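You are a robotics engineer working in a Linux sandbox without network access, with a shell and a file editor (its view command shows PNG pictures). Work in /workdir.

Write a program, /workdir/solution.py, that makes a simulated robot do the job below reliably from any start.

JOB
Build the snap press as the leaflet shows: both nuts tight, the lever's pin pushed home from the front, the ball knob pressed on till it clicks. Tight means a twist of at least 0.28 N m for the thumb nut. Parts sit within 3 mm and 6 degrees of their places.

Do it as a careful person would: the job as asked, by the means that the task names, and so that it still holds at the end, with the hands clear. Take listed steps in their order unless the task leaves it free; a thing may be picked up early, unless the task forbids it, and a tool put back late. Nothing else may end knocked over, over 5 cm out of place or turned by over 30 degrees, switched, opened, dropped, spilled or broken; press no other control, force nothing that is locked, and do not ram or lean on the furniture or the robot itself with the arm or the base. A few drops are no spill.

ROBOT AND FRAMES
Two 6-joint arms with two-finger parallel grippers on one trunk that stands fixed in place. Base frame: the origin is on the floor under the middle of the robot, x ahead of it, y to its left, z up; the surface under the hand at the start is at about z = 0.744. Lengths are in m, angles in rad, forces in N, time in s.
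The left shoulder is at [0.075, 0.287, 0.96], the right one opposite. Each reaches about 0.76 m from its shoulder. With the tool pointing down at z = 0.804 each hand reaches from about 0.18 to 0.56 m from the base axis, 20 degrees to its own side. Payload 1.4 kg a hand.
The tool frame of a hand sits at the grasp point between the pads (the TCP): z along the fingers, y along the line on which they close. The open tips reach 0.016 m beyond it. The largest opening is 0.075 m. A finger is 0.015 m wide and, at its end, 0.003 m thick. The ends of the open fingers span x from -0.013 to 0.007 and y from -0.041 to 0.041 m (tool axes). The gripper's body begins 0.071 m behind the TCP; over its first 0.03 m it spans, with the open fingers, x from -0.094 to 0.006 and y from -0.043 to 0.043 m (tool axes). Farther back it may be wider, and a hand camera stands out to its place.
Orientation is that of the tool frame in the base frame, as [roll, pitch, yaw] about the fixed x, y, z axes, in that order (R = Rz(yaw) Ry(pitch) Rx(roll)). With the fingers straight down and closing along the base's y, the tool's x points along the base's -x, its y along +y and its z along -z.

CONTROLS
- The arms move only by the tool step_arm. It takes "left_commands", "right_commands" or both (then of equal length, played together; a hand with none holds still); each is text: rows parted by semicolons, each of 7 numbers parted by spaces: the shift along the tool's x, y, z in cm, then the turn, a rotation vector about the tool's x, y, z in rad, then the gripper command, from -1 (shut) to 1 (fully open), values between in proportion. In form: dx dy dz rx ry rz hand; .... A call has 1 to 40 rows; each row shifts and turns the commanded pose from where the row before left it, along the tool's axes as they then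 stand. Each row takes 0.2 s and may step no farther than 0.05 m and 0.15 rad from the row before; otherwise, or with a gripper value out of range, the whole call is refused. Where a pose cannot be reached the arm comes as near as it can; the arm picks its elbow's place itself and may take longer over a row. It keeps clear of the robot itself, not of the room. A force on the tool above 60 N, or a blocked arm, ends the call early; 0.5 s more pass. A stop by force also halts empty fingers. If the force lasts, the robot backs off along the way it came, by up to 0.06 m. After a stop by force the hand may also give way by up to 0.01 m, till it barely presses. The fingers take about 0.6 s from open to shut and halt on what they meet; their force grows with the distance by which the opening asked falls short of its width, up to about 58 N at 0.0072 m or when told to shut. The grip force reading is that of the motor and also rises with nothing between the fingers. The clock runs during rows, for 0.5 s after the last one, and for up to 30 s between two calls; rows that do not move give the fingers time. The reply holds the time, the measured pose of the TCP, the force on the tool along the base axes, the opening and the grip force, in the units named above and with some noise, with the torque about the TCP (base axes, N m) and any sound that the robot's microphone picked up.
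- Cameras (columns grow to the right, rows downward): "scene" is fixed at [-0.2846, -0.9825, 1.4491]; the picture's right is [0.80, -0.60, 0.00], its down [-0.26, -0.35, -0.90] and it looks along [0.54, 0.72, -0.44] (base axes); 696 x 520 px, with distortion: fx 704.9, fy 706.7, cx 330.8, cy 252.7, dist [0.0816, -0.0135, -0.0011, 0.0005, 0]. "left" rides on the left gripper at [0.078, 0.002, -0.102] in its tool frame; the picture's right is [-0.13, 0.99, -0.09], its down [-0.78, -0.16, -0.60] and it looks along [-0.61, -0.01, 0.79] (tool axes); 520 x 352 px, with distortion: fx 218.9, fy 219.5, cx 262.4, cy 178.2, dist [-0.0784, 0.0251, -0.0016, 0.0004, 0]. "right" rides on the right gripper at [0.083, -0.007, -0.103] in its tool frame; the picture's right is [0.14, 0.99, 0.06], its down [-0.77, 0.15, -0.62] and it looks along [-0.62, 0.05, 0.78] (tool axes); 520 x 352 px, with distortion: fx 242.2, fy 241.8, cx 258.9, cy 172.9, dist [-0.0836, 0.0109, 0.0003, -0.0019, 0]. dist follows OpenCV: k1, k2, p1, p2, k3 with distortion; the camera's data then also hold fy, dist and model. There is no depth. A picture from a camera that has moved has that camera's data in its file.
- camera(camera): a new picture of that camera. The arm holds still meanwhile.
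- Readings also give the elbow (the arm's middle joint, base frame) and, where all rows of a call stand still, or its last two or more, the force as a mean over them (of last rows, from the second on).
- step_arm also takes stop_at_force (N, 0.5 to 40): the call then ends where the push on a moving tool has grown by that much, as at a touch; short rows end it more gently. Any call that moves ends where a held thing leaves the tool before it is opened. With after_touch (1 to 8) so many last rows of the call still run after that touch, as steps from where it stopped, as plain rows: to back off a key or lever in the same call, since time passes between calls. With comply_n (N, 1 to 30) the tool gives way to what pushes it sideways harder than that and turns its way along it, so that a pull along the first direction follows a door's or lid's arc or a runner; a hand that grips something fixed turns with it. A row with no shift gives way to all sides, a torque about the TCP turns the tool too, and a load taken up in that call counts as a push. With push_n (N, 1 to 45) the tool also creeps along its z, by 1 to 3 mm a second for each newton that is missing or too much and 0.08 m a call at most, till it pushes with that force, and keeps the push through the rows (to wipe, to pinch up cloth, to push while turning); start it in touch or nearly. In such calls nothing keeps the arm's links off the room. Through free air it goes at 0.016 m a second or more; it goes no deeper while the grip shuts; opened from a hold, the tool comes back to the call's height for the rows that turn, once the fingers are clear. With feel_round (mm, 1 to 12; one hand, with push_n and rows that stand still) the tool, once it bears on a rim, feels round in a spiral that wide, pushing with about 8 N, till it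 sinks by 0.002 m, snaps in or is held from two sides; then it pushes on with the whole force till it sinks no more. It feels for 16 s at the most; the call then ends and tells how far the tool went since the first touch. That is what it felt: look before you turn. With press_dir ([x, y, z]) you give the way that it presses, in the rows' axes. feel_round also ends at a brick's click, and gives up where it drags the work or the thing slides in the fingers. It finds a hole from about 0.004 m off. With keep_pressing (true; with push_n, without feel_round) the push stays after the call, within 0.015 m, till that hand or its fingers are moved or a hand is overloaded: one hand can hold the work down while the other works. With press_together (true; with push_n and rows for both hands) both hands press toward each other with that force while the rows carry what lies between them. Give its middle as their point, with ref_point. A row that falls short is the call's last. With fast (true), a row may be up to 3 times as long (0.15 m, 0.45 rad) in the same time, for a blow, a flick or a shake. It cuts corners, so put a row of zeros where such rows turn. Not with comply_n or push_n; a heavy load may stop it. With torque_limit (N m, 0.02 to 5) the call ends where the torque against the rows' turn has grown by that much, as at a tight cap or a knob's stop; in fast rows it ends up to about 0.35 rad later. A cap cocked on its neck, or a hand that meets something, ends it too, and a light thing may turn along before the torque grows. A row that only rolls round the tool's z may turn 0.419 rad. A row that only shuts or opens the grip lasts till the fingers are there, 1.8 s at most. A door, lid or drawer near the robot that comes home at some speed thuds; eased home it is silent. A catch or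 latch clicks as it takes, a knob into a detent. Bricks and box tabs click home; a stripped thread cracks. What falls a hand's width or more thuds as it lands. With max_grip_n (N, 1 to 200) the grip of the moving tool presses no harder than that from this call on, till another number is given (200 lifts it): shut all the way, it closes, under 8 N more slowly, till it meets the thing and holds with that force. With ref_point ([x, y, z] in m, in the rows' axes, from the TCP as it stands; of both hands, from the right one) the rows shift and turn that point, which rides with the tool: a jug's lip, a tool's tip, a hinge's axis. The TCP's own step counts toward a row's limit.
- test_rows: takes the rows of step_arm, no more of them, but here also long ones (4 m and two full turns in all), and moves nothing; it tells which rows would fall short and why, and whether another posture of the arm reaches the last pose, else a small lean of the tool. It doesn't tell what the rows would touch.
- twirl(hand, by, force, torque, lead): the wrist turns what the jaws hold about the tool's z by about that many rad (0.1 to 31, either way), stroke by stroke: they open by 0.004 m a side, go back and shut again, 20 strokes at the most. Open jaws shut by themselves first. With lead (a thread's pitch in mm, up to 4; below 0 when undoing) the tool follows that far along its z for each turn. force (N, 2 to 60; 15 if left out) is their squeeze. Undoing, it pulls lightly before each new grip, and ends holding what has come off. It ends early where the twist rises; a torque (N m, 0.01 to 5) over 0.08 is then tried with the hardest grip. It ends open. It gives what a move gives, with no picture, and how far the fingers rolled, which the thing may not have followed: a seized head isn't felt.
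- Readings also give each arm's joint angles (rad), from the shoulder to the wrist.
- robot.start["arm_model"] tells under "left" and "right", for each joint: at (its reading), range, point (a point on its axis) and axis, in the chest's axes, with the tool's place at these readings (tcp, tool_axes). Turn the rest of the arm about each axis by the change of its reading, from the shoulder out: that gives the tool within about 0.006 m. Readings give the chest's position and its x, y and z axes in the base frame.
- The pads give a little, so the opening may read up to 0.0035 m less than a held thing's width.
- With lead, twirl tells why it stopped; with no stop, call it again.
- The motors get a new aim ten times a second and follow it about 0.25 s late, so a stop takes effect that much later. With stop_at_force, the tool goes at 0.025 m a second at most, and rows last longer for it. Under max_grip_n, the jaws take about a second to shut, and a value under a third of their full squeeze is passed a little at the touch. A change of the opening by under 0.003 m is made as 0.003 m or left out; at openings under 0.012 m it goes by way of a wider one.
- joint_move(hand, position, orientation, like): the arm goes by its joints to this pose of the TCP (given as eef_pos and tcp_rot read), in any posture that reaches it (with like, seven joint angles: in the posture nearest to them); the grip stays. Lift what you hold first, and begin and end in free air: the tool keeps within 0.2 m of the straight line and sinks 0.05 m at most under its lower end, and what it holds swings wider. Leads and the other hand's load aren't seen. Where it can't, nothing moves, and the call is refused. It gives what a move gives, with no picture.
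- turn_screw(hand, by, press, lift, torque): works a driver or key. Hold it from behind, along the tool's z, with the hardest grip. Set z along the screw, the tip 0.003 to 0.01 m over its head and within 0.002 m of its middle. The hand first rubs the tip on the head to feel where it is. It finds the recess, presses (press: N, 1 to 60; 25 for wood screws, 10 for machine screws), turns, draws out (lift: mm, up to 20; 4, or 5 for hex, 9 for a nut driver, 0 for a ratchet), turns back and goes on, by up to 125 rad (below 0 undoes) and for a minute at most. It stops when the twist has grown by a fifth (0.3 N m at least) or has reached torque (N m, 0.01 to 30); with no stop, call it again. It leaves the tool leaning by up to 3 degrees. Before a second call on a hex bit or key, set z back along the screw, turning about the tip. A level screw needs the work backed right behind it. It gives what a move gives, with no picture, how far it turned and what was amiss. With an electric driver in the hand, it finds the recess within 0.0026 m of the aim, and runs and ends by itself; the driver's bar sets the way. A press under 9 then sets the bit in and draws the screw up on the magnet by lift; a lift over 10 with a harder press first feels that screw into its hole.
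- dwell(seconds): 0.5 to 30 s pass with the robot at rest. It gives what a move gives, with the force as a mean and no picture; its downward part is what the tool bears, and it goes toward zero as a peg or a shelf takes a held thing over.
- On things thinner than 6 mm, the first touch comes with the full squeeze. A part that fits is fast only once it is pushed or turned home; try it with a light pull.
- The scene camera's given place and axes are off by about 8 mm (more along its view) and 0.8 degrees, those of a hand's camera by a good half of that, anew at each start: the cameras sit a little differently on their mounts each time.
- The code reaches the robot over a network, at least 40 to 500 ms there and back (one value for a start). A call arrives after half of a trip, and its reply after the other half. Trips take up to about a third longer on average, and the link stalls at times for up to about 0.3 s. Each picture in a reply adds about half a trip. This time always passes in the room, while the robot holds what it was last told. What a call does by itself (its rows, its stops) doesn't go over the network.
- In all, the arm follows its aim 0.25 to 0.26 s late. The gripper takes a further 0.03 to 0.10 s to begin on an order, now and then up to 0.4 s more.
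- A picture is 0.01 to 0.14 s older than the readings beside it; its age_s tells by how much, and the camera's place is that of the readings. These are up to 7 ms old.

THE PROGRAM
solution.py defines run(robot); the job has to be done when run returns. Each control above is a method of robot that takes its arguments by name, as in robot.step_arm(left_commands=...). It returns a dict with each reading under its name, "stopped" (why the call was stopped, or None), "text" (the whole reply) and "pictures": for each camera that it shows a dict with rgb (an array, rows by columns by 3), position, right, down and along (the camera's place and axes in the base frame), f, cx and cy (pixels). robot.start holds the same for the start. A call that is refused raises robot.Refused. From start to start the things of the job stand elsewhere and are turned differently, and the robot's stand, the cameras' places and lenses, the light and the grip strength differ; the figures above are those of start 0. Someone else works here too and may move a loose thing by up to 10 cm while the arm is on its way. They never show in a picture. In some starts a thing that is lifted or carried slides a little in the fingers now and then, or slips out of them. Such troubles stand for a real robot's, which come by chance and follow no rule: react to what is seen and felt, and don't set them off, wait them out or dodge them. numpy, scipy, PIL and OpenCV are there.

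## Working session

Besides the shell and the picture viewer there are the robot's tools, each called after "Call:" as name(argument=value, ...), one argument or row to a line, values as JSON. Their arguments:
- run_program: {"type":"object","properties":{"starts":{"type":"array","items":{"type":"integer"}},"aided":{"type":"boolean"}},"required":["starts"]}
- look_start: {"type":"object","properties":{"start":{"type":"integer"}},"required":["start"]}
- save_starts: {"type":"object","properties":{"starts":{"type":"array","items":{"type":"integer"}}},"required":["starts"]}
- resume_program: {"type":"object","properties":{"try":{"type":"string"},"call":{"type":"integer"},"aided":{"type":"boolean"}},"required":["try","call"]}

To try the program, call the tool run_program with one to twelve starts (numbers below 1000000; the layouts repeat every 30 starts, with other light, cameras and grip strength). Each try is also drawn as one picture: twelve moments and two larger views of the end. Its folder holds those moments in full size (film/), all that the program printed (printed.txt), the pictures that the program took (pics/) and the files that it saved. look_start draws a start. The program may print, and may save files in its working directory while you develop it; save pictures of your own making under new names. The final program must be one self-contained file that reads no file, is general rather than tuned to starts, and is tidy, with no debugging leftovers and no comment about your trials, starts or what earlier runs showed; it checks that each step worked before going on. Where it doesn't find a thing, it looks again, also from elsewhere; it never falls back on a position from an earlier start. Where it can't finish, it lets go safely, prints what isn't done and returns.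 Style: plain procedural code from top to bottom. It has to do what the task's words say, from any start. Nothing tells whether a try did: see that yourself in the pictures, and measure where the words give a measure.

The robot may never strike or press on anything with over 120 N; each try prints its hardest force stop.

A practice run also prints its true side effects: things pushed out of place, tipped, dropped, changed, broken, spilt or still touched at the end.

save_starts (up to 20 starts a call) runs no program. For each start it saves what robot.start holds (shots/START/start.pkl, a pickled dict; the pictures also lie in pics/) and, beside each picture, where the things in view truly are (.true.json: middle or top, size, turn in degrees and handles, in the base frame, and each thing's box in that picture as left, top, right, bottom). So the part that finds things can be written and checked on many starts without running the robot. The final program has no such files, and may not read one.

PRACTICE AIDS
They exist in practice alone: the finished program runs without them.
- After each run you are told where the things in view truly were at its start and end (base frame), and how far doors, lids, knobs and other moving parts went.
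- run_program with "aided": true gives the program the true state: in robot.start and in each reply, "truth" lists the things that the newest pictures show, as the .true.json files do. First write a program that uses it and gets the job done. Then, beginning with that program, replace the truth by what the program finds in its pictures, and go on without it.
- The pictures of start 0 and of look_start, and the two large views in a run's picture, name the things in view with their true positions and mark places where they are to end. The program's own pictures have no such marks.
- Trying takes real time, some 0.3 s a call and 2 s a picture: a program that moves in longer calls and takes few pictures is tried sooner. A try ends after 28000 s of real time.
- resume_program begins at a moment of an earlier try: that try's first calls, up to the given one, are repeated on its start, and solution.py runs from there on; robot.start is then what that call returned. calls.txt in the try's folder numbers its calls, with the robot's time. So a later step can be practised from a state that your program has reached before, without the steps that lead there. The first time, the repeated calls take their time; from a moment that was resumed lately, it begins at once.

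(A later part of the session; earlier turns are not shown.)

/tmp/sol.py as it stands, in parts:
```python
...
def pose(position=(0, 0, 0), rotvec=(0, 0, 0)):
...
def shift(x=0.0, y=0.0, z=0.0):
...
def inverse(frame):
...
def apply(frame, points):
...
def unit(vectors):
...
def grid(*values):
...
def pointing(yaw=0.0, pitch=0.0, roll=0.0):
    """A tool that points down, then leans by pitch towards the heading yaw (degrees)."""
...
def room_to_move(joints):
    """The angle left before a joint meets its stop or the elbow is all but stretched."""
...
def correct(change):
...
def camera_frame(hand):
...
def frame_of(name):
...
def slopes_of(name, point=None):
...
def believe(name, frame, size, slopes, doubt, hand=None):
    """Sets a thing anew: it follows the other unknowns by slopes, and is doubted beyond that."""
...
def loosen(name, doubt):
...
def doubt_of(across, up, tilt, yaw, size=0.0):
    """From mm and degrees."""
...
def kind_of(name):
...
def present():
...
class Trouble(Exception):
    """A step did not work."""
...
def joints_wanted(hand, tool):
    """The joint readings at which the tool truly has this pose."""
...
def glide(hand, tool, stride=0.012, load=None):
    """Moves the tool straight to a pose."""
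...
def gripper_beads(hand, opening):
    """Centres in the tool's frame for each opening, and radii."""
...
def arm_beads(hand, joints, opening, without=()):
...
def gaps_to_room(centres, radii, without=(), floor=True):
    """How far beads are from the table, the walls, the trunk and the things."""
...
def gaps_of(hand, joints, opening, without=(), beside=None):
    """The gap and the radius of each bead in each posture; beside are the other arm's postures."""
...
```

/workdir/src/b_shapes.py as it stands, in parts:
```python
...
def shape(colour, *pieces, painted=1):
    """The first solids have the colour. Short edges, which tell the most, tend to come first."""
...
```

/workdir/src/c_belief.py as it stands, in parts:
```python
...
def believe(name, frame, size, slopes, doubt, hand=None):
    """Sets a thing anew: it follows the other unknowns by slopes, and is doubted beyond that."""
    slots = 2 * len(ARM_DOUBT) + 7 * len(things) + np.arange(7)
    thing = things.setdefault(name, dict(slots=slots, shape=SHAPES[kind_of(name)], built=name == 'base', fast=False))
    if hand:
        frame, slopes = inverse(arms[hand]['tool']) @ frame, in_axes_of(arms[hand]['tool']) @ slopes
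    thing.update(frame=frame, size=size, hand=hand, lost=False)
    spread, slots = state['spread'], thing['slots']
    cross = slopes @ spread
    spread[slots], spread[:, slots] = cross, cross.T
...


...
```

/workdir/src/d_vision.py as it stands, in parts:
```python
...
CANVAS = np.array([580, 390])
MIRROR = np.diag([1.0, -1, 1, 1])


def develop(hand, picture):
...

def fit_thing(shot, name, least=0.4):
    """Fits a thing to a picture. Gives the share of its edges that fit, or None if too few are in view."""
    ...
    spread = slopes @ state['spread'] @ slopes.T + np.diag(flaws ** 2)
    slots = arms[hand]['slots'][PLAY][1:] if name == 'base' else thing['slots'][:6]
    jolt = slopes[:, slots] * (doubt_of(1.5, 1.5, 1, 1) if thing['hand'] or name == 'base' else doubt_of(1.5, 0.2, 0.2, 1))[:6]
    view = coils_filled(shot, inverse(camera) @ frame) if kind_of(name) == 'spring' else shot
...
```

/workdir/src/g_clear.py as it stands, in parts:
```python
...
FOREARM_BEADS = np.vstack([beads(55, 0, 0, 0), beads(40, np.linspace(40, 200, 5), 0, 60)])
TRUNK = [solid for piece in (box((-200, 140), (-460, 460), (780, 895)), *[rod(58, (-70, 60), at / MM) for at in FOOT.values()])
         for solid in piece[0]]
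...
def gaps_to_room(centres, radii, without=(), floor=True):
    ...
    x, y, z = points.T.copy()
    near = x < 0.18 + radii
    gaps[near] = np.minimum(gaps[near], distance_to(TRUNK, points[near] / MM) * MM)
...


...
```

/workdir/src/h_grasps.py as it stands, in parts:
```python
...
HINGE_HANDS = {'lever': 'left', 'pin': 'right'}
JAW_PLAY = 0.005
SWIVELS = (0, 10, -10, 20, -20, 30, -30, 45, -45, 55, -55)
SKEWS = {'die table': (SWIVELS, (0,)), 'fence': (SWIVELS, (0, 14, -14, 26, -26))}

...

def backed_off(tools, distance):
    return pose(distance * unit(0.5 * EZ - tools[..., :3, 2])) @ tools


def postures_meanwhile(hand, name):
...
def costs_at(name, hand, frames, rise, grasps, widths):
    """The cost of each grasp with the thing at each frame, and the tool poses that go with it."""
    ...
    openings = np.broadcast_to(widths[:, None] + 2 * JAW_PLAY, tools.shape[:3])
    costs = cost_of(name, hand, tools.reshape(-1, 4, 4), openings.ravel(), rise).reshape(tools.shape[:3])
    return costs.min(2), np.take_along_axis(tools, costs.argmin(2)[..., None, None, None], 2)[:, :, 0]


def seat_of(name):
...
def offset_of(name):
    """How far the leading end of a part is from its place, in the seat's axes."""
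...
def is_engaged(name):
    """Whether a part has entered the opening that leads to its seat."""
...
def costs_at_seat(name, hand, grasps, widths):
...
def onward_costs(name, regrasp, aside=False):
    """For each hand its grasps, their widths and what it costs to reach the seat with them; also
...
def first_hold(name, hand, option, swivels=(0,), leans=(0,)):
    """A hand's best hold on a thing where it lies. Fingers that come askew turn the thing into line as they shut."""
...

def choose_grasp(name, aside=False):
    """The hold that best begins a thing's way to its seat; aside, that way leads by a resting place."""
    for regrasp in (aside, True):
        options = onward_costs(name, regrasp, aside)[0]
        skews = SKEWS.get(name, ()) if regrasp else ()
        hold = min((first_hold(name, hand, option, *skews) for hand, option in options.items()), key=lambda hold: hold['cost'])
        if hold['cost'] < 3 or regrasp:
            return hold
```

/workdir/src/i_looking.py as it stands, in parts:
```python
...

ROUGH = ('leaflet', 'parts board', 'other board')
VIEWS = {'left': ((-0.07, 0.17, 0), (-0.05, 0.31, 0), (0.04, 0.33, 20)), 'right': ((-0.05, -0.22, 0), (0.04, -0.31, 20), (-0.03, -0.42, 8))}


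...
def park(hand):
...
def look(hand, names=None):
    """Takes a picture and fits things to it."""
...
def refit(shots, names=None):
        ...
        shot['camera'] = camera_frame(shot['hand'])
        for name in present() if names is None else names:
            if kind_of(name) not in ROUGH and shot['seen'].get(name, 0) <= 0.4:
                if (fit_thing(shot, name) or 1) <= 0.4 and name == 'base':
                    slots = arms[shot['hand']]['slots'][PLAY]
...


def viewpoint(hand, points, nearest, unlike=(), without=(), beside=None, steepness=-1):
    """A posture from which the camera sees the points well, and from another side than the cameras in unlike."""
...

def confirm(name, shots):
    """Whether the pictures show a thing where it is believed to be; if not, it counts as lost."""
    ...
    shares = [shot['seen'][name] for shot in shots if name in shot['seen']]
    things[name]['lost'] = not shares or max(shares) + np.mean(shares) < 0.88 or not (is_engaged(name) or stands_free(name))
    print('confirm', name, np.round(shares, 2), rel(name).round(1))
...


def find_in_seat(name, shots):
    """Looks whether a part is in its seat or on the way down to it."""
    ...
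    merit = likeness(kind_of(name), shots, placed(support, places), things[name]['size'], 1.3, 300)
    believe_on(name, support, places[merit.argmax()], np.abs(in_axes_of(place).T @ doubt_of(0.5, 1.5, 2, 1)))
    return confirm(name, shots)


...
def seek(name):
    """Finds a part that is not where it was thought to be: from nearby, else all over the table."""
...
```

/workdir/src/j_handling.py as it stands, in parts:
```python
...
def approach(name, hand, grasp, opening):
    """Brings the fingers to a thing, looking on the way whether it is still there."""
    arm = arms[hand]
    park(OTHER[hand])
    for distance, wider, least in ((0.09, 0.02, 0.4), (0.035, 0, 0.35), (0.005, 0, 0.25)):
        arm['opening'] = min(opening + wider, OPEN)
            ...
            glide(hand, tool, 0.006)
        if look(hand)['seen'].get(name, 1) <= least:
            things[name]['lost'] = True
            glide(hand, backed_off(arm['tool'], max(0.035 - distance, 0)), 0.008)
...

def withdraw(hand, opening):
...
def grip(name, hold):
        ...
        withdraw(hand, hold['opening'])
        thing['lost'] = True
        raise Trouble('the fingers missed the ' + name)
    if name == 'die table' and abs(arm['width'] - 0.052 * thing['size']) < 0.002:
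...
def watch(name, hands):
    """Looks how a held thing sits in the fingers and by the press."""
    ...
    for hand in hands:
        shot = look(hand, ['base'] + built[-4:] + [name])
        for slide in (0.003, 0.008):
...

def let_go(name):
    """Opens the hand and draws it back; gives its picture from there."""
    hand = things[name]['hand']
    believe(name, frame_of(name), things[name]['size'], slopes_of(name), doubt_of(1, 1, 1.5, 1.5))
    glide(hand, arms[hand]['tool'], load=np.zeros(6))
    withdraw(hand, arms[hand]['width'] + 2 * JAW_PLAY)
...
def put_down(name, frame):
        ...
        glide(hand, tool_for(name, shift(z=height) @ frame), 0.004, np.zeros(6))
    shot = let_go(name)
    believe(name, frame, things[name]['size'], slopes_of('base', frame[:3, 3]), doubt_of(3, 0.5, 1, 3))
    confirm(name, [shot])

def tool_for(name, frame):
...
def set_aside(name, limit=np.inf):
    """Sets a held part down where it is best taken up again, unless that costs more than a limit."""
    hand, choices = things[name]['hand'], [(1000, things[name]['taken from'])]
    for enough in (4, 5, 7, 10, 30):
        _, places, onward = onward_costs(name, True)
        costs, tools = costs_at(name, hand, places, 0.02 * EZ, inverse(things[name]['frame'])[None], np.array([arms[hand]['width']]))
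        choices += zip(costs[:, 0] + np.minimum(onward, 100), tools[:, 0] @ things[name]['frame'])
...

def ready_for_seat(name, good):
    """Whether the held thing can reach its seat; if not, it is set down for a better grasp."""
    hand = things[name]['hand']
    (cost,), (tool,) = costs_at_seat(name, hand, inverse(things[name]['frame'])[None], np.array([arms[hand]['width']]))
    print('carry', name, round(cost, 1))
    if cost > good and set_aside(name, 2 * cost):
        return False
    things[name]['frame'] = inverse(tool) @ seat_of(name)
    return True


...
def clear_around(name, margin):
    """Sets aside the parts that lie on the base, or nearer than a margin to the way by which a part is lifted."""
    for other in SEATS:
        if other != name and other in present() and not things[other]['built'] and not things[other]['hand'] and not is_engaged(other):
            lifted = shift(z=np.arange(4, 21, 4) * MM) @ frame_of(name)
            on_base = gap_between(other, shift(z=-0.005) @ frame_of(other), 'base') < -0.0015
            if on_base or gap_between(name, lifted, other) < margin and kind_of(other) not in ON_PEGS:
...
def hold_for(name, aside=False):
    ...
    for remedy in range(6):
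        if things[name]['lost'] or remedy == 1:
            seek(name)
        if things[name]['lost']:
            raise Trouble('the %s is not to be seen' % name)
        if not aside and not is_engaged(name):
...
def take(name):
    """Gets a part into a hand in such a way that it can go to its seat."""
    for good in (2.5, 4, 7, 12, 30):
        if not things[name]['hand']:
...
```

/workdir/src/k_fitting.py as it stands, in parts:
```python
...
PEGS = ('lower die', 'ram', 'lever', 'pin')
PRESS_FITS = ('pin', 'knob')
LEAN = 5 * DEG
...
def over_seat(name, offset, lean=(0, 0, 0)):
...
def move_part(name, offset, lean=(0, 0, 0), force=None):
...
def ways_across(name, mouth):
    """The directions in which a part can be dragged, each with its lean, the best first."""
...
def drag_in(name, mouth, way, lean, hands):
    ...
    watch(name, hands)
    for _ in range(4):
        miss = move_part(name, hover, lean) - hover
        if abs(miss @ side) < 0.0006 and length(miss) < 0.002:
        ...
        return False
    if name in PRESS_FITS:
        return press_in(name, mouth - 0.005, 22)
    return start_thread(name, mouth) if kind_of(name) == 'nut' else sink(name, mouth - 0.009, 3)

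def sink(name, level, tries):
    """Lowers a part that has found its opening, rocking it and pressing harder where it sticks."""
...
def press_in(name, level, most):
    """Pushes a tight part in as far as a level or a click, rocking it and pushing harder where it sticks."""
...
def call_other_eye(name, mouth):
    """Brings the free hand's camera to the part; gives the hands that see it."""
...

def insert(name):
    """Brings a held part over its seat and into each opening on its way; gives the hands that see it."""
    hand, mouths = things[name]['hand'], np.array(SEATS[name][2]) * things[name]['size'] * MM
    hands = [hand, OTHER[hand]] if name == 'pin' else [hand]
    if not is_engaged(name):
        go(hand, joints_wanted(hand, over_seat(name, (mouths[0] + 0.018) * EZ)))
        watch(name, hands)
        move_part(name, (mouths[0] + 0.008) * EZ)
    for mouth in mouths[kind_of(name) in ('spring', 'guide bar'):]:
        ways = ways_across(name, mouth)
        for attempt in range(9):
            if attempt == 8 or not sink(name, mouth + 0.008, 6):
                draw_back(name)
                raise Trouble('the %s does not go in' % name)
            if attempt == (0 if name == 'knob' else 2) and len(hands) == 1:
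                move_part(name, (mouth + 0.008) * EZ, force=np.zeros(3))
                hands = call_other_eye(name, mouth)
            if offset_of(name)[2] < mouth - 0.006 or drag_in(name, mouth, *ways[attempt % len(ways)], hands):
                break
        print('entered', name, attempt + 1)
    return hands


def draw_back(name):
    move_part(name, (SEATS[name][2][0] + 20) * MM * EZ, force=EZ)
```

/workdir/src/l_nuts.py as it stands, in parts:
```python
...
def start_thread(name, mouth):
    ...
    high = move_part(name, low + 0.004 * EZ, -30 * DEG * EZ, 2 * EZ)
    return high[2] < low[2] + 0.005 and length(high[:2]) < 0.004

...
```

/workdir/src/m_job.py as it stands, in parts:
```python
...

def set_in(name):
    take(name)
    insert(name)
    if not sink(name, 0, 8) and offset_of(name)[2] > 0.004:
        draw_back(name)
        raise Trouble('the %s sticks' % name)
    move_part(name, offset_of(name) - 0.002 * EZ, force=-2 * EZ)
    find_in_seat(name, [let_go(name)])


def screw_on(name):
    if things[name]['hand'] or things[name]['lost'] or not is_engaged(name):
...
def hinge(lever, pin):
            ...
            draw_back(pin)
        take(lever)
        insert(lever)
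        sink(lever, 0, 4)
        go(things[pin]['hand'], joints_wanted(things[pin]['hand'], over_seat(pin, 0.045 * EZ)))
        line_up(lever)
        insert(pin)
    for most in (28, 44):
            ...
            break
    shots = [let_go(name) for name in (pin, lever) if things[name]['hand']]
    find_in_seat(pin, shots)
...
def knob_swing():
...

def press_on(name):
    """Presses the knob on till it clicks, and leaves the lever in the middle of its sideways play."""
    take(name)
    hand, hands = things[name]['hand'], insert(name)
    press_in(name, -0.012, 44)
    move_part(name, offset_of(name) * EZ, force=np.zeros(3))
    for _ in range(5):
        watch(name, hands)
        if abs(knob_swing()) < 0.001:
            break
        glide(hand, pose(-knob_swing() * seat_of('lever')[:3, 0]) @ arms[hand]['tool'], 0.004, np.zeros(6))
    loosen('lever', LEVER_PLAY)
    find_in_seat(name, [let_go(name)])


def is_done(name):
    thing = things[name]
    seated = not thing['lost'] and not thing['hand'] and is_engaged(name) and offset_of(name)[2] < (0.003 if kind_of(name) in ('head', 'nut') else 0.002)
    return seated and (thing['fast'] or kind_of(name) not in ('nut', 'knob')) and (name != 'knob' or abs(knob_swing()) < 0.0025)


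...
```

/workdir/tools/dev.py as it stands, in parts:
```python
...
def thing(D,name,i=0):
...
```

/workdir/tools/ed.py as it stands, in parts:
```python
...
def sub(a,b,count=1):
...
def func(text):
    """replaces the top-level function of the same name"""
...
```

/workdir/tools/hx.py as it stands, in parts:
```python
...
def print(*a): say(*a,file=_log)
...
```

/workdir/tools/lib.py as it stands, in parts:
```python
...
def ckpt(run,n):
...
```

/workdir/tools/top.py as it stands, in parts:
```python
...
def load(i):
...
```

```bash
cd /workdir; for s in 32 47 40; do echo == $s; awk '/CHECKPOINT.*11 knob/{f=1} f' runs/038_start$s/log.txt | grep -v "^   look" | sed 's/  */ /g' | cut -c1-100 | head -48 | tail -42; done
```

```text
== 32
 [-0.1 4.4 27.8] [0. 0. 0.] [-1.1 8. 28.4] [ 4.8 -1.5 0.6] [0.9 0.1 0. ]
 [-0.8 -2.9 25.8] None [ 0.3 1.2 26.1] [ 4.9 -1.4 0.2] [-0.1 -0.3 -0.4]
 [-0.8 -2.9 23.8] None [ 0.7 -4.8 24.2] [ 5. -1.3 -0.9] [-0.6 -0.6 -0.3]
 [-0.8 -2.9 23.8] None [ 0.1 -3. 24.2] [ 4.9 -1.4 -0.2] [-1.3 -0.7 0.1]
 [-0.8 -2.9 23.8] None [ 0.7 -3.2 24.2] [ 4.9 -1.2 0. ] [-1.9 -0.5 0.1]
 [-0.8 -2.9 23.8] None [-2. 0.3 23.9] [ 4.8 -1.4 0.3] [ 0.6 0.7 -1.2]
 [-0.8 -2.9 18.8] [ 0. 0. -2.5] [-2.8 -2.9 12.8] [ 4.6 -0.6 0.2] [ 0.9 0.6 -0.8]
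entered knob 1
 [ 0. 0. 10.8] [ 0.114 0.117 -4. ] [-3.5 -2.8 4.7] [0.1 0.7 1.1] [-1. 0.2 -0.9]
 [0. 0. 2.7] [ 0.139 0.11 -4. ] [-1.6 -0.9 1.3] [-1. 0.8 -0.9] [0.1 4.1 1. ]
 [-0. -0. -0.7] [ 0.066 0.035 -4. ] [-1.3 -1.3 1.4] [-0.5 -0.1 0. ] [ 1. 4.6 -0.5]
 [-0. -0. -0.6] [ 0.094 0.088 -7. ] [-1. -1.5 1. ] [-0.6 -0. 0. ] [-1.8 9.3 0.3]
 [-0. -0. -1.] [ 0.097 0.15 -10. ] [-0.6 -1.6 0.9] [-0.6 0. -0.2] [-0.5 12.9 0.2]
 [-0. -0. -1.1] [ 0.073 0.212 -13. ] [-1.7 -1. 0.3] [-0.7 -0.1 0. ] [-3.1 14.6 0.3]
 [-0. -0. -1.7] [ 0.269 0.154 -16. ] [-0.3 -2.9 -0. ] [-0.5 -0. -0.1] [-0.6 17.3 0. ]
 [-0. -0. -2.] [ 0.064 0.559 -19. ] [-0.3 -1.4 -0.4] [-0.9 -0.3 -0.1] [ 0.5 22.7 1. ]
 [828] heard: snap
 [-0. -0. -2.4] [ 0.056 0.304 -22. ] [-1.9 -2.3 -1.4] [-0.8 0.2 0.1] [-1.7 23.3 -0.7]
 [-0. -0. -1.4] [0. 0. 0.] [-0.5 -1.8 0.3] [-0.1 0. 0.1] [-2.4 1.3 0.3]
confirm knob [0.63] [ 0.1 0. 0.8 -0.1 0.3 -0. ]
pick knob left 0.3 skew 0
grip knob left w 32.9 31.4 s 0.991 [-0.9 1. -1.1]
 [ 0. 0. 27.8] [0. 0. 0.] [ 1.7 -2.8 1.8] [-3.3 1.8 -0.8] [-0.4 -5.3 2.3]
entered knob 1
 [ 0. -0. 2.] [0. 0. 0.] [-1.2 -5.9 0.2] [-0.9 0.4 0.4] [-2.8 1.6 0.1]
confirm knob [0.59] [ 0. -0. 1. -0. -0.7 0. ]
pick knob left 0.3 skew 0
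grip knob left w 32.9 31.4 s 0.991 [ 1.2 -0.3 0.3]
 [ 0. 0. 27.8] [0. 0. 0.] [ 3.2 -1.2 2.2] [-3. 2.3 -1.5] [-0.8 -5.4 2.4]
entered knob 1
 [ 0. -0. 2.3] [0. 0. 0.] [-0. -3.4 0.6] [-0.9 0.6 -0.2] [-1.4 1.4 0.8]
confirm knob [0.6] [-0. -0. 0.3 0.1 -0.5 0. ]
pick knob left 0.3 skew 0
grip knob left w 32.9 31.4 s 0.991 [ 1.1 -0.7 0.2]
 [ 0. 0. 27.8] [0. 0. 0.] [ 5.9 -2.2 1.7] [-3.9 0.6 -2.5] [ 1.2 -5.9 0.8]
entered knob 1
 [ 0. -0. 1.8] [0. 0. 0.] [ 3.4 -6.1 0.1] [-1.3 -0.2 -1.1] [-1.8 0.9 0.1]
confirm knob [0.67] [ 0.1 0. 0.6 -0.1 0.3 0. ]
pick knob left 0.3 skew 0
grip knob left w 32.9 31.7 s 0.991 [ 0.6 1.2 -0.3]
 [ 0. 0. 27.8] [0. 0. 0.] [ 4.9 -0.5 2.6] [-3.2 1.4 -1.8] [-0.9 -5. 1.3]
entered knob 1
== 47
CHECKPOINT 945 11 knob t=1538
pick knob left 0.8 skew 0
grip knob left w 32.2 31.0 s 0.970 [ 2.1 -1.9 1.5]
carry knob 0.3
 [ 0. 0. 27.4] None [ 0.3 4. 29.5] [0.8 0.4 0.7] [1. 0.3 0.8]
 [ 0.3 1. 27.4] [0. 0. 0.] [ 1. 4. 29.3] [0.8 0.5 0.6] [-0.5 0. 0.1]
 [ 0. 0. 27.4] [0. 0. 0.] [ 0.2 4.1 28.5] [0.8 0.4 0.9] [ 0.2 0.4 -0.7]
 [ 0.2 4.1 27.4] [0. 0. 0.] [ 1.4 10.2 28.4] [ 4.7 -1.1 0.9] [ 1.8 0.9 -0.8]
 [-0.8 -2.9 25.4] None [ 0.4 4.2 26.8] [ 4.7 -1.1 1.2] [ 1.2 -0.2 -1.3]
 [-0.8 -2.9 23.4] None [-0.3 5.1 25.3] [ 5.6 -1.2 1.2] [ 0.3 0.6 -0.7]
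 [-0.8 -2.9 23.4] None [-0.2 3.9 24.8] [ 5.2 -1.2 1.1] [ 1. 0.6 -0.5]
 [-0.8 -2.9 23.4] None [-0.5 3.9 24.7] [ 5.2 -1.2 1.3] [ 0.6 1. -1.1]
 [-0.8 -2.9 23.4] None [-1.3 3.4 24.5] [ 5.2 -1.2 1.3] [ 0.7 0.2 -0.8]
 [-0.8 -2.9 18.4] [ 0. 0. -2.5] [-1.1 1.2 19.6] [ 4.6 -1.4 0.8] [ 1.8 4.5 -0.3]
 [ 0.1 -2.1 18.4] [ 0.116 0.435 -2.5 ] [-1.5 2.5 19.9] [ 4.9 -1.4 0.9] [-0.1 2.1 -0.8]
 [ 1.4 -1.4 18.4] [ 0.233 0.869 -2.5 ] [ 3.9 -1.7 19.7] [ 5.1 -1.2 -0.3] [-0.3 2.1 -0.1]
 [-0.4 0.1 18.4] [ 0.349 1.304 -2.5 ] [ 0.4 0.9 14.8] [ 5. -0.6 0.4] [0.7 0.1 0.2]
 [ 0. 0. 12.8] [-0.017 -0.034 -4. ] [ 0.8 -0.7 7.1] [0.1 0.5 1.8] [-0.9 0.6 0. ]
entered knob 1
 [0. 0. 5.1] [-0.031 0.027 -4. ] [-1. 0.8 1.3] [-0. 0.8 2.1] [ 1.5 3.7 -0.3]
 [-0. -0. -0.7] [ 0.039 -0.033 -4. ] [1.1 1.3 0.8] [-0.1 -0.1 0.9] [ 1.9 6.1 -0.3]
 [-0. -0. -1.2] [-0.08 -0.092 -7. ] [1.1 1.5 0.7] [-0. 0. 0.7] [1.3 8.9 0. ]
 [-0. -0. -1.3] [ -0.107 -0.146 -10. ] [ 0.5 1.3 -0.1] [-0.1 -0.1 0.5] [ 2.3 11.5 -0.6]
 [-0. -0. -2.1] [ -0.067 -0.169 -13. ] [ 0.2 1.6 -0.7] [-0.1 -0.1 0.7] [ 2.4 13.5 0.1]
 [-0. -0. -2.7] [ -0.038 -0.262 -16. ] [ 0.3 1.5 -1.5] [-0.1 -0.1 0.7] [ 0.1 17.1 -0.1]
 [-0. -0. -3.5] [ -0.053 -0.289 -19. ] [-0.3 0.7 -2.1] [0. 0.2 0.6] [ 1.2 19.1 -0.9]
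 [-0. -0. -4.1] [ 0.057 -0.146 -22. ] [ 0.5 0.8 -2.6] [-0. 0.1 0.5] [ 2.1 22.2 -0.7]
 [987] heard: snap
 [-0. -0. -4.6] [ -0.126 -0.205 -25. ] [-0.6 1.4 -3.8] [-0.1 0.2 0.5] [ 0.6 25.2 -1.3]
 [-0. 0. -3.8] [0. 0. 0.] [-0.1 0.8 0. ] [ 0. -0.2 0.1] [1. 2.2 1.2]
confirm knob [0.57] [ 0. 0. 1.1 -0.1 0.1 0. ]
DONE knob [ 0. 0. 1.1 -0.1 0.1 0. ]
BUILT
CHECKPOINT 996 end t=1618
== 40
 [-1. 1. 26.5] [-0.295 0.27 -1.5 ] [-4.9 2.9 24.3] [-0.9 1.1 -0.4] [-0.1 -0.2 -0.6]
 [ 0. 0. 26.5] [0. 0. 0.] [-1.5 -0. 25.5] [-0.4 0.4 0.3] [ 1.4 0.6 -0.9]
 [-1.4 0.1 26.5] [0. 0. 0.] [-4.4 4.1 27.7] [ 4.3 -1.3 0.7] [0.9 0. 0. ]
 [-0.8 -2.9 24.5] None [-2.3 -0.1 26.2] [ 4.3 -1.3 0.5] [ 0. 0.2 -0.4]
 [-0.8 -2.9 22.5] None [-2.1 0.6 24.9] [ 4.8 -1.3 0.4] [ 1.4 0.1 -0.6]
 [-0.8 -2.9 22.5] None [ 0.3 -1.1 24.7] [ 4.9 -1.4 -0.2] [ 0.6 -0.2 0.7]
 [-0.8 -2.9 22.5] None [-0.3 -1.9 24.4] [ 4.8 -1.4 -0.1] [ 0.9 0.5 -0.8]
 [-0.8 -2.9 22.5] None [ 0.1 -2.8 24.4] [ 4.8 -1.5 -0.1] [ 1. 0.7 -1. ]
 [-0.8 -2.9 17.5] [ 0. 0. -2.5] [-3.6 -1.9 17.8] [ 4.5 -1.4 0.2] [ 1.4 2.8 -0.2]
 [ 0.9 -2.3 17.5] [ 0.116 0.435 -2.5 ] [-1. -1.4 18. ] [ 4.9 -1.5 0.2] [-1. 2.4 -0.5]
 [ 1.5 -1.4 17.5] [ 0.233 0.869 -2.5 ] [-0.9 0.3 18. ] [ 4.8 -1.5 0.6] [-1.6 2.8 0.4]
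 [ 2.2 -0.6 17.5] [ 0.349 1.304 -2.5 ] [ 0.1 1.2 17.8] [ 4.8 -1.4 0.8] [-1.7 1.7 0.1]
 [ 2.6 0.3 17.5] [ 0.466 1.739 -2.5 ] [ 1.6 2.3 18.2] [ 5.1 -1.4 0.3] [0.2 1. 0.4]
 [ 2.4 1.4 17.5] [ 0.582 2.173 -2.5 ] [ 1.9 3.1 18.3] [ 5.1 -1.5 0.1] [-0.4 1. 1. ]
 [ 0. 0. 16.3] [-0.077 -0.122 -4. ] [ 0.2 1.8 17.6] [ 1.7 -0.4 1.6] [-1.3 3.3 -0.1]
 [ 0. 0. 15.6] [-0.016 -0.127 -7. ] [-0.2 2.2 17. ] [-0.8 0.5 -1.1] [ 2.3 7.4 -0.5]
 [ 0. 0. 15.] [ 0.015 -0.216 -10. ] [ 1.1 0.6 15.7] [-0.8 -1.7 1.6] [ 1.1 10.5 -1.5]
 [ 0. 0. 13.7] [ -0.106 -0.064 -10. ] [ 0.7 0.6 15.9] [ 0.4 0.1 -0.5] [ 1.3 9.2 -0.5]
 [ 0. 0. 13.9] [ -0.085 -0.075 -13. ] [ 2.8 -0.6 15.2] [-0.3 -0.6 1. ] [ 0. 13.2 0.5]
 [ 0. 0. 13.2] [ -0.453 0.096 -16. ] [-0.1 -1.8 13.6] [-0.4 -1.2 -0.5] [ 3.9 16.5 -0.3]
 [ 0. 0. 11.6] [ 0.016 0.286 -16. ] [ 3.6 -0.3 14.2] [-0.1 0.2 0.7] [-0.7 15.8 0.3]
 [ 0. 0. 12.2] [ -0.681 0.061 -19. ] [ 0.9 -0.7 13.1] [-0.9 -2.1 -0.8] [ 2.8 20.8 -0.1]
entered knob 1
 [ 0. 0. 11.1] [-0.038 0.029 -4. ] [ 1.8 0.2 16.9] [ 1.4 -0.6 1.3] [-1.4 3.9 -1. ]
 [ 0. 0. 14.9] [-0.123 -0.016 -7. ] [ 1.2 1.7 16.8] [-0.2 0.3 -1. ] [ 1.3 7.2 -0.1]
 [ 0. 0. 14.8] [ -0.117 -0.167 -10. ] [-0.8 1.1 15.5] [-0.8 -1.7 1.9] [ 1.8 10.8 -0.9]
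 [ 0. 0. 13.5] [ 0.08 -0.108 -10. ] [ 0.7 -0.7 15.4] [ 0.3 0.2 -0.6] [-0.7 10.3 -0.3]
 [ 0. 0. 13.4] [ -0.094 0.091 -13. ] [ 1.4 0.5 15.3] [-0.1 -0.9 1.1] [ 0.3 12.6 0.3]
 [ 0. 0. 13.3] [ -0.221 -0.088 -16. ] [-0.2 -1.1 14. ] [-0.1 -1. -0.9] [ 2.4 16.1 0.1]
 [ 0. 0. 12.] [ 0.033 0.174 -16. ] [ 3.1 -0.6 14.1] [0.2 0.2 0.2] [-0.1 17.1 0.1]
 [ 0. 0. 12.1] [ -0.598 0.109 -19. ] [ 2.2 -0.8 13.3] [-0.7 -2.1 -1.2] [ 3.6 20.2 -0.1]
 [ 0. 0. 11.3] [ -0.484 0.174 -22. ] [ 1.6 -3.2 12.6] [ 0.3 -0.2 0.9] [-0.9 21. -0.4]
 [ 0. 0. 10.6] [ -0.404 0.808 -25. ] [ 3.2 -0.2 12.4] [-0.3 -0.7 -1.6] [ 4.4 25.3 -0.6]
 [ 0. 0. 10.4] [ -0.902 0.048 -28. ] [ 3.5 -3.2 10.5] [-0.9 -2.6 1.9] [ 0.5 27.3 -0.8]
 [0. 0. 8.5] [ -0.987 0.907 -28. ] [ 2.9 -1.2 10.9] [-0. 0.1 -1. ] [ 1.1 29.2 0.2]
 [0. 0. 8.9] [ -0.899 0.371 -31. ] [ 4.7 -1. 10.2] [-0.9 -2.5 1.7] [ 2.3 30.5 0.2]
 [0. 0. 8.2] [ -1.599 0.336 -34. ] [ 1.8 -3.4 9.1] [-0.4 -1. -0.5] [ 4.5 33.9 -0.3]
 [0. 0. 7.1] [ -0.622 1.154 -34. ] [ 6.5 -2.3 9.1] [-0.2 -0.6 0.5] [ 1. 32.7 0.6]
 [0. 0. 7.1] [ -2.422 0.865 -37. ] [-4.6 1.7 -0.2] [-1.4 -1.4 0.9] [ 3.8 34. -1.9]
 [-0. -0. -2.2] [ 1.718 -0.625 -37. ] [ 3.8 -5.1 -1.2] [-0.8 -0.7 -0.2] [ 0.6 33.5 -2. ]
 [-0. -0. -3.2] [ -1.536 2.025 -40. ] [ -6.4 1.7 -15.4] [-0.8 0.6 1.3] [ 3.4 34.1 -1. ]
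 [ -0. 0. -15.4] [0. 0. 0.] [-4.6 4.1 -7.9] [ 0.9 -0.4 1. ] [-0.3 3.3 -0.5]
```

```bash
cd /workdir; awk '/CHECKPOINT.*11 knob/{f=1} f' runs/038_start32/log.txt | grep  "look\|pick\|DONE\|confirm" | sed 's/  */ /g' | cut -c1-90 | sed -n '8,42p'; cd tools; python - <<'E'
from lib import *
for f in sorted(glob.glob('/workdir/runs/038_start32/s0*.pkl')+glob.glob('/workdir/runs/038_start32/s1*.pkl')):
    n=int(f[-8:-4])
    if n>825:
        d=pickle.load(open(f,'rb')); arms.clear(); arms.update(d['arms']); things.clear(); things.update(d['things'])
        print(n,d['hand'][0],(things['knob']['hand'] or '-')[0],'%.1f'%(knob_swing()*1000),'%.1f'%((inverse(seat_of('lever'))@seat_of('knob'))[0,3]*1000),end=' | ')
E
```

```text
 look 814 r nu55 le70 kn56
 look 830 l 
 look 831 r nu54 le66 kn58
 look 833 l 
 look 834 r nu50 le68 kn58
 look 838 l 
confirm knob [0.63] [ 0.1 0. 0.8 -0.1 0.3 -0. ]
pick knob left 0.3 skew 0
 look 842 l ba60 pe77 ra69 nu33 nu70 pi57 he61 gu65! le47 di69 fe77 kn67
 look 844 l ba52 sp55 nu33 lo20 he51 gu68 le49 fe77 kn62
 look 847 l ba53 nu24 le53 kn60
 look 852 l ba54 nu35 le50 kn54
 look 856 l ba53 nu48 le52 kn56
 look 857 r nu59 le65 kn46
 look 859 l ba54 nu45 le54 kn59
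 look 860 r nu66 le66 kn49
 look 862 l ba53 nu49 le50 kn61
 look 863 r nu60 le66 kn43
 look 865 l ba54 nu46 le51 kn57
 look 866 r nu65 le66 kn49
 look 868 l ba55 nu51 le55 kn54
 look 869 r nu59 le69 kn55
 look 874 l ba57 sp64! nu48 he59 le43 fe74
confirm knob [0.59] [ 0. -0. 1. -0. -0.7 0. ]
pick knob left 0.3 skew 0
 look 877 l ba60 sp50 pe86 ra73 nu46 nu76 lo46 pi68! he55 gu65 le47 di63 fe74 kn70
 look 879 l ba53 nu50 he52 le51 fe82 kn54
 look 882 l ba53 nu29 le52 kn62!
 look 886 l ba51 nu36 le50 kn50
 look 890 l ba51 nu49 le56 kn62!
 look 891 r nu67 le66 pi52 kn51
 look 893 l ba54 nu49 le46 kn52
 look 894 r nu70 le63 pi64 kn48
 look 896 l ba50 nu42 le57 kn55
 look 897 r nu69 le65 pi69 kn56
830 l l 1.0 1.4 | 831 r l 1.1 0.1 | 833 l l 0.8 0.1 | 834 r l 0.9 -0.2 | 838 l - 0.9 -0.2 | 842 l - 4.2 4.1 | 844 l - 4.3 4.2 | 847 l - 4.6 4.5 | 852 l l 5.3 5.6 | 856 l l 4.6 5.6 | 857 r l 4.5 4.4 | 859 l l 3.6 4.1 | 860 r l 3.7 3.6 | 862 l l 3.3 3.9 | 863 r l 3.3 3.5 | 865 l l 2.8 3.0 | 866 r l 2.8 2.8 | 868 l l 2.6 2.8 | 869 r l 2.6 2.5 | 874 l - 2.6 3.3 | 877 l - 3.2 3.1 | 879 l - 3.4 3.3 | 882 l - 4.4 3.6 | 886 l l 3.2 3.1 | 890 l l 1.9 3.1 | 891 r l 2.1 2.5 | 893 l l 1.9 3.0 | 894 r l 1.8 2.6 | 896 l l 1.6 2.3 | 897 r l 1.6 1.7 | 899 l l 1.5 2.2 | 900 r l 1.6 1.5 | 902 l l 1.6 1.9 | 903 r l 1.6 1.4 | 908 l - 1.6 3.1 | 911 l - 2.7 2.7 | 913 l - 2.9 2.8 | 916 l - 4.0 3.0 | 921 l l 3.0 2.6 | 925 l l 6.4 5.4 | 926 r l 6.4 5.2 | 928 l l 5.2 4.5 | 929 r l 5.2 4.0 | 931 l l 4.6 3.8 | 932 r l 4.6 3.3 | 934 l l 3.7 3.2 | 935 r l 3.7 2.9 | 937 l l 3.3 2.7 | 938 r l 3.3 2.2 | 943 l - 3.1 2.6 | 946 l - 3.1 2.9 | 948 l - 3.1 3.0 | 951 l - 3.3 3.1 | 955 l l 3.3 2.8 | 959 l l 4.9 4.4 | 960 r l 4.8 4.2 | 962 l l 3.5 3.2 | 963 r l 3.5 3.4 | 965 l l 2.8 2.4 | 966 r l 2.8 2.6 | 968 l l 2.3 1.8 |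 969 r l 2.3 2.3 | 971 l l 2.0 1.6 | 972 r l 2.0 1.8 | 977 l - 2.0 1.9 | 
```

```bash
cd /workdir/tools; cp -r ../src ../view/src_038; python - <<'E'
from ed import *
# nuts
sub("return high[2] < low[2] + 0.005 and","return high[2] < low[2] + 0.0022 and")
# trunk
sub("box((-200, 140), (-460, 460), (780, 895)), *[rod(58,","box((-200, 160), (-460, 460), (780, 895)), *[rod(66,")
sub("near = x < 0.18 + radii","near = x < 0.2 + radii")
# confirm
sub('def confirm(name, shots):','def confirm(name, shots, least=0.44):')
sub("max(shares) + np.mean(shares) < 0.88","max(shares) + np.mean(shares) < 2 * least")
sub("""doubt_of(0.5, 1.5, 2, 1)))
    return confirm(name, shots)""","""doubt_of(0.5, 1.5, 2, 1)))
    return confirm(name, shots, 0.3 if kind_of(name) in FAINT else 0.42)""")
sub("ROUGH = ('leaflet', 'parts board', 'other board')\n","ROUGH = ('leaflet', 'parts board', 'other board')\nFAINT = ('spring', 'nut')\n")
# anchors
sub("MIRROR = np.diag([1.0, -1, 1, 1])\n","MIRROR = np.diag([1.0, -1, 1, 1])\nANCHORS = ('base', 'head')\n")
sub("def fit_thing(shot, name, least=0.4):",'''def is_anchor(shot, name):
    """Whether a picture that shows the thing out of place tells of the arm rather than of the thing."""
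    return name in ANCHORS and things[name]['built'] and shot['seen'].get('base', 0) <= 0.4


def fit_thing(shot, name, least=0.4):''')
sub("""    slots = arms[hand]['slots'][PLAY][1:] if name == 'base' else thing['slots'][:6]
    jolt = slopes[:, slots] * (doubt_of(1.5, 1.5, 1, 1) if thing['hand'] or name == 'base' else""","""    slots = arms[hand]['slots'][PLAY][1:] if is_anchor(shot, name) else thing['slots'][:6]
    jolt = slopes[:, slots] * (doubt_of(1.5, 1.5, 1, 1) if thing['hand'] or is_anchor(shot, name) else""")
sub("for name in present() if names is None else names:\n            if kind_of(name) not in ROUGH","for name in sorted(present() if names is None else names, key=lambda name: not is_anchor(shot, name)):\n            if kind_of(name) not in ROUGH")
sub("<= 0.4 and name == 'base':","<= 0.4 and is_anchor(shot, name):")
sub("['base'] + built[-4:] + [name]","['base'] + built + [name]")
sub("built=name == 'base', fast=False))","built=name == 'base', fast=False, tried=[]))")
func('''def backed_off(tools, distance):
    upward = EZ - tools[..., :3, 1] * tools[..., 2, 1:2]
    return pose(distance * unit(0.5 * upward - tools[..., :3, 2])) @ tools
''')
sub("""openings.ravel(), rise).reshape(tools.shape[:3])
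""","""openings.ravel(), rise).reshape(tools.shape[:3])
    for tried in things[name]['tried']:
        costs += 1.5 * ((np.abs(tools - tried) * (1, 1, 1, 10)).max((-2, -1)) < 0.3)
""")
func('''def choose_grasp(name, aside=False):
    """The hold that best begins a thing's way to its seat; aside, that way leads by a resting place."""
    for regrasp in (aside, True):
        options = onward_costs(name, regrasp, aside)[0]
        options, skews = (with_passing(options), SKEWS.get(name, ())) if regrasp else (options, ())
        hold = min((first_hold(name, hand, option, *skews) for hand, option in options.items()), key=lambda hold: hold['cost'])
        if hold['cost'] < 3 or regrasp:
            return hold


def with_passing(options):
    """The options if the part may also be passed to the other hand in the air."""
    rest = {hand: min(options[hand]['onward'].min(), 6) if hand in options else 6 for hand in HANDS}
    return {hand: dict(option, onward=np.minimum(option['onward'], PASSING + option['own'] + rest[OTHER[hand]]))
            for hand, option in options.items()}


def meeting(name):
    """The posture in which a held part is best offered to the other hand, and that hand's hold on it."""
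    giver, held, count = things[name]['hand'], things[name]['frame'], 40000
    taker, symmetries = OTHER[giver], PINCHES[kind_of(name)][0]
    option = with_passing(onward_costs(name, True)[0])[taker]
    which, turned = grid(range(len(option['grasps'])), range(len(symmetries)))
    grasps, widths = symmetries[turned] @ option['grasps'][which], option['widths'][which]
    ((fingers,), radii), (others, _) = gripper_beads(giver, arms[giver]['width'] + JAW_PLAY), gripper_beads(taker, widths + 3 * JAW_PLAY)
    apart = np.array([(cdist(centres, fingers) - radii - radii[:, None]).min() for centres in apply(held @ grasps, others)])
    costs = np.where(apart > 0.002, option['onward'][which] + 0.02 / np.clip(apart, 0.002, 0.015), 1000)
    picks = RANDOM.choice(np.argsort(costs)[:max((costs < 1000).sum(), 1)], count)
    given = pose(RANDOM.uniform((0.28, -0.1, 0.95), (0.46, 0.1, 1.15), (count, 3)))
    given = given @ pointing(*RANDOM.uniform((-120, 0, -110), (120, 105, 110), (count, 3)).T)
    taken = given @ held @ grasps[picks]
    offers, takes = [joints_wanted(hand, np.stack([tools, backed_off(tools, 0.035)], 1)) for hand, tools in ((giver, given), (taker, taken))]
    room = np.minimum(room_to_move(offers), room_to_move(takes)).min(1)
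    costs = np.where(room > 0.05, costs[picks] + 0.3 / np.clip(room, 0.05, 0.4), 1000)
    for k in np.argsort(costs)[:min((costs < 1000).sum(), 400)]:
        hold = dict(hand=taker, grasp=grasps[picks[k]], entry=grasps[picks[k]], width=widths[picks[k]], opening=widths[picks[k]] + 3 * JAW_PLAY)
        gaps, sizes = gaps_of(taker, takes[k], hold['opening'], [name], offers[k])
        if (gaps > 0.5 * sizes - 0.003).all() and gaps_to_room(*arm_beads(giver, offers[k], arms[giver]['width'])).min() > 0.02:
            print('meeting', name, giver, costs[k].round(1), option['onward'][which][picks[k]].round(1), (apart[picks[k]] * 1000).round(1), room[k].round(2))
            return offers[k, 0], hold
    return None, None
''')
sub("JAW_PLAY = 0.005\n","JAW_PLAY = 0.005\nPASSING = 12\n")
# handling
sub("""    arm = arms[hand]
    park(OTHER[hand])
    for distance, wider""","""    arm, loose = arms[hand], not things[name]['hand']
    if loose:
        park(OTHER[hand])
    for distance, wider""")
sub("""        if look(hand)['seen'].get(name, 1) <= least:
            things[name]['lost'] = True""","""        if look(hand)['seen'].get(name, 1) <= least - 0.08 * (kind_of(name) in FAINT):
            things[name]['lost'] = loose""")
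sub("""        thing['lost'] = True
        raise Trouble('the fingers missed""","""        thing['lost'] = not thing['hand']
        raise Trouble('the fingers missed""")
func('''def let_go(name, hands):
    """Opens the hand and draws it back; gives what the hands see then."""
    hand = things[name]['hand']
    believe(name, frame_of(name), things[name]['size'], slopes_of(name), doubt_of(1, 1, 1.5, 1.5))
    glide(hand, arms[hand]['tool'], load=np.zeros(6))
    withdraw(hand, arms[hand]['width'] + 2 * JAW_PLAY)
    return [look(hand, [other for other in present() if other != name]) for hand in hands]
''')
sub("shot = let_go(name)\n","shots = let_go(name, [hand])\n"); sub("confirm(name, [shot])","confirm(name, shots)")
sub('''    hand, choices = things[name]['hand'], [(1000, things[name]['taken from'])]
''','''    hand, choices = things[name]['hand'], [(1000, things[name]['taken from'])]
    if is_engaged(name):
        draw_back(name)
''')
sub("""    hand = things[name]['hand']
    go(hand, joints_wanted(hand, tool_for(name, shift(z=0.02) @ frame)))""","""    hand = things[name]['hand']
    park(OTHER[hand])
    go(hand, joints_wanted(hand, tool_for(name, shift(z=0.02) @ frame)))""")
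func('''def ready_for_seat(name, good):
    """Whether the held thing can reach its seat; if not, it is set down or handed over for a better grasp."""
    hand = things[name]['hand']
    (cost,), (tool,) = costs_at_seat(name, hand, inverse(things[name]['frame'])[None], np.array([arms[hand]['width']]))
    print('carry', name, round(cost, 1))
    if cost > good and (set_aside(name, min(2 * cost, PASSING)) or 2 * cost > PASSING and (hand_over(name) or set_aside(name, 2 * cost))):
        return False
    things[name]['frame'] = inverse(tool) @ seat_of(name)
    return True
''')
sub("def ready_for_seat(name, good):",'''def empty_hands(keep):
    for name in reversed(SEATS):
        if things[name]['hand'] and name not in keep:
            set_aside(name)


def hand_over(name):
    """Passes a held part to the other hand, if they can meet."""
    giver = things[name]['hand']
    empty_hands([name])
    offer, hold = meeting(name)
    if hold:
        park(hold['hand'])
        go(giver, offer)
        watch(name, [giver])
        approach(name, hold['hand'], hold['entry'], hold['opening'])
        grip(name, hold)
        withdraw(giver, arms[giver]['width'] + 2 * JAW_PLAY)
        watch(name, [hold['hand'], giver])
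    return bool(hold)


def ready_for_seat(name, good):''')
sub("""        if things[name]['lost'] or remedy == 1:
            seek(name)
        if things[name]['lost']:
            raise""","""        if remedy == 2:
            empty_hands([])
        if things[name]['lost'] or remedy == 1:
            seek(name)
        if things[name]['lost']:
            empty_hands([])
            raise""")
sub("for good in (2.5, 4, 7, 12, 30):","for good in (2.5, 4, 5, 7, 12, 30):")
# fitting
sub("""    if name in PRESS_FITS:
        return press_in(name, mouth - 0.005, 22)""","""    if name in PRESS_FITS:
        depth, most = PRESS_FITS[name]
        return press_in(name, mouth - depth, most)""")
sub("PRESS_FITS = ('pin', 'knob')","# These have entered if they go so deep under no more than such a push.\nPRESS_FITS = {'pin': (0.005, 22), 'knob': (0.011, 8)}")
sub("""    for _ in range(4):
        miss = move_part(name, hover, lean) - hover""","""    for _ in range(6):
        miss = move_part(name, hover, lean) - hover""")
func('''def call_other_eye(name, mouths):
    """Brings the other hand's camera to where the part goes in; gives the hands that see it."""
    hand, form = things[name]['hand'], things[name]['shape']
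    other = OTHER[hand]
    points = apply(seat_of(name) @ shift(z=mouths[-1] + 0.008), form['rim'][form['rim'][:, 2] < form['low'][2] + 20, :3] * MM)
    tools = over_seat(name, np.outer(np.linspace(0, mouths[0] + 0.02, 4), EZ))
    beside = joints_wanted(hand, np.array([*tools, backed_off(tools[0], 0.035)]))
    view = viewpoint(other, points, 0.12 + form['high'][1] * 0.5 * MM, [camera_frame(hand)], [name], beside)
    if view is None:
        return [hand]
    go(other, view)
    return [hand, other]
''')
func('''def insert(name):
    """Brings a held part over its seat and into each opening on its way; gives the hands that see it."""
    hand, mouths, outside = things[name]['hand'], np.array(SEATS[name][2]) * things[name]['size'] * MM, not is_engaged(name)
    things[name]['tried'].append(over_seat(name, np.zeros(3)))
    park(OTHER[hand])
    if outside:
        go(hand, joints_wanted(hand, over_seat(name, (mouths[0] + 0.018) * EZ)))
    hands = [hand, OTHER[hand]] if name == 'pin' else call_other_eye(name, mouths)
    watch(name, hands)
    if outside:
        move_part(name, (mouths[0] + 0.008) * EZ)
    for mouth in mouths[kind_of(name) in ('spring', 'guide bar'):]:
        ways = ways_across(name, mouth)
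        for attempt in range(7):
            if attempt == 6 or not sink(name, mouth + 0.008, 6):
                draw_back(name)
                raise Trouble('the %s does not go in' % name)
            if not attempt and offset_of(name)[2] < mouth - 0.006 or drag_in(name, mouth, *ways[attempt % len(ways)], hands):
                break
        print('entered', name, attempt + 1)
    return hands
''')
func('''def draw_back(name):
    move_part(name, offset_of(name) * (1, 1, 0) + (SEATS[name][2][0] + 20) * MM * EZ, force=EZ)
''')
func('''def set_in(name):
    take(name)
    hands = insert(name)
    sink(name, 0, 8)
    move_part(name, offset_of(name) - 0.002 * EZ, force=-2 * EZ)
    watch(name, hands)
    if np.max(np.abs(offset_of(name) + 0.002 * EZ) - (0.004, 0.004, 0.006)) > 0 and len(things[name]['tried']) % 3:
        draw_back(name)
        raise Trouble('the %s does not go home' % name)
    find_in_seat(name, let_go(name, hands))
''')
sub("""        insert(name)
        if not find_in_seat(name, [let_go(name)]):""","""        if not find_in_seat(name, let_go(name, insert(name))):""")
sub("shots = [let_go(name) for name in (pin, lever) if things[name]['hand']]","shots = sum((let_go(name, [things[name]['hand']]) for name in (pin, lever) if things[name]['hand']), [])")
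func('''def press_on(name):
    """Presses the knob on till it clicks, and leaves the lever in the middle of its sideways play."""
    take(name)
    hand, hands = things[name]['hand'], insert(name)
    clicked = press_in(name, -0.012, 44) and things[name]['fast']
    move_part(name, offset_of(name) * EZ, force=np.zeros(3))
    if not clicked:
        draw_back(name)
        raise Trouble('the knob does not click')
    aim = arms[hand]['tool']
    for _ in range(6):
        watch(name, hands)
        print('   swing %.1f' % (knob_swing() * 1000))
        if abs(knob_swing()) < 0.001:
            break
        aim = pose(-np.clip(0.7 * knob_swing(), -0.003, 0.003) * seat_of('lever')[:3, 0]) @ aim
        glide(hand, aim, 0.004, np.zeros(6))
    loosen('lever', LEVER_PLAY)
    find_in_seat(name, let_go(name, hands))
''')
sub("""            for other in SEATS:
                if things[other]['hand'] and other not in names:
                    set_aside(other)
                if things[other]['lost']:""","""            empty_hands(names)
            for other in SEATS:
                if things[other]['lost']:""")
sub("""                let_go(name)
            else:""","""                let_go(name, [])
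            else:""")
E
ls /workdir/runs/038_start53/c*.pkl /workdir/runs/038_start35/c*.pkl | xargs -n1 basename | tr '\n' ' '; python ev.py 038 200 | grep -A3 "start53\|start35" | cut -c1-600
```

```text
c124.pkl c176.pkl c20.pkl c230.pkl c267.pkl c308.pkl c338.pkl c379.pkl c474.pkl c620.pkl c699.pkl c95.pkl c106.pkl c133.pkl c20.pkl c238.pkl 038_start35 ?le20 ?fe20 |dita@20 Ffe ?fe25 Ffe Fle ?le34 Fle ?le36 Fle diL5 > |fe@124 > |sp1@176 !178(spring 1 is not where it was) Fsp |sp2@230 ?sp263 |he@338 heL1 |nu1@379 ~ |pi@620 ~ !644(lever slipped out) Fl
038_start36 |dita@20 Fle heL3 slid slid > slid diL5 > |he@311 heL0 slid slid slid slid |nu1@352 enu2 ?nu401 !401(nut 1 is not to be seen on its stud) ?nu406 Fnu ?nu408 [417] heard: thud ?nu437 ?nu441 Fnu ?nu443 ?
038_start37 ?le20 |dita@20 Fle heL3 > diL7 !51(die table is not where it was) Fdi Fdi DRAW64 Fdi diL6 > |fe@172 feR3s14 |he@337 heL1 heR0 !399(head sticks) !424(head sticks) !454(head sticks) !485(head sticks) !5
038_start40 |dita@20 Fdi DRAW27 Fdi DRAW46 Fdi diL7 > |fe@148 feR5 |sp1@181 !183(spring 1 is not where it was) Fsp |sp2@221 ?sp260 |he@336 heL3 > heR1 ehe2 |nu1@403 !562(nut 1 does not go in) > !587(nut 1 is not 
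--
038_start53 ?le20 |dita@20 Fle Fdi DRAW33 Fdi diL6 > |fe@133 ~ !144(fence slipped out) Ffe > ~ !183(fence slipped out) Ffe ?fe190 Ffe Ffe feLinf !201(rasp reaches the fence) Ffe feLinf !207(rasp reaches the fence
038_start55 ?le20 |dita@20 Fdi Fle Fdi DRAW39 Fdi diL5 > !95(die table sticks) > !137(die table sticks) |fe@197 feR4 > |sp1@245 ?sp278 |sp2@284 ~ !296(spring 2 slipped out) ?sp301 Fsp ?sp335 |guba@339 egu2 |he@43
038_start59 |dita@20 heL3 > diL5 > |fe@125 !130(fence is not where it was) Ffe > [151] meet the robot's body [152] meet the robot's body ?fe190 !196(fence is not where it was) ?fe201 Ffe |sp1@235 ?sp276 |sp2@280 
```

```bash
cd /workdir/tools; python - <<'E'
from ed import *
sub("""        take(lever)
        insert(lever)""","""        take(lever)
        if not things[pin]['hand']:
            take(pin)
        if not things[lever]['hand']:
            raise Trouble('the lever and its pin do not come to hand together')
        insert(lever)""")
E
cat > ho.py <<'E'
from lib import *
def fake(name,h):
    tool=frame_of(name)@h['grasp']; a=arms[h['hand']]; a['joints']=joints_wanted(h['hand'],tool); a['tool']=tool; a['width']=h['width']-.001
    things[name].update(hand=h['hand'],frame=inverse(h['grasp']))
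def trial(name):
    t0=time.time(); h=choose_grasp(name); print(name,'first',h['hand'],round(h['cost'],1),frame_of(name)[2,:3],round(time.time()-t0))
    if np.isinf(h['cost']): return
    for k in range(3):
        fake(name,h)
        hand=h['hand']; g=inverse(things[name]['frame'])[None]; w=np.array([arms[hand]['width']])
        c=costs_at_seat(name,hand,g,w)[0][0]; _,pl,on=onward_costs(name,True); ca=(costs_at(name,hand,pl,0.02*EZ,g,w)[0][:,0]+on).min()
        print('  seat %.1f aside %.1f'%(c,ca))
        if min(2*c,ca)<12: break
        t0=time.time(); q,h=meeting(name); print('  t',round(time.time()-t0))
        if not h: print('  NO MEETING'); break
        arms[hand]['joints']=q; correct(np.zeros(len(state['spread'])))
def load(run,c):
    ckpt(run,c)
    for t in things.values(): t['tried']=[]
    for n,t in things.items():
        if t['hand']: t.update(frame=t['taken from'],hand=None)
    for h in HANDS: arms[h]['joints']=PARKED[h].copy()
E
python - <<'E'
from ho import *
load('038_start53',238); things['fence']['lost']=False; trial('fence')
load('038_start35',699); things['lever']['lost']=False; trial('lever')
E
```

```text
fence first left 14.5 [-1.    -0.003 -0.02 ] 2
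  seat inf aside inf
meeting fence left 6.3 4.2 17.3 0.57
  t 1
  seat inf aside 3.7
lever first left 3.2 [-1.     0.004 -0.012] 2
  seat 1.2 aside inf
```

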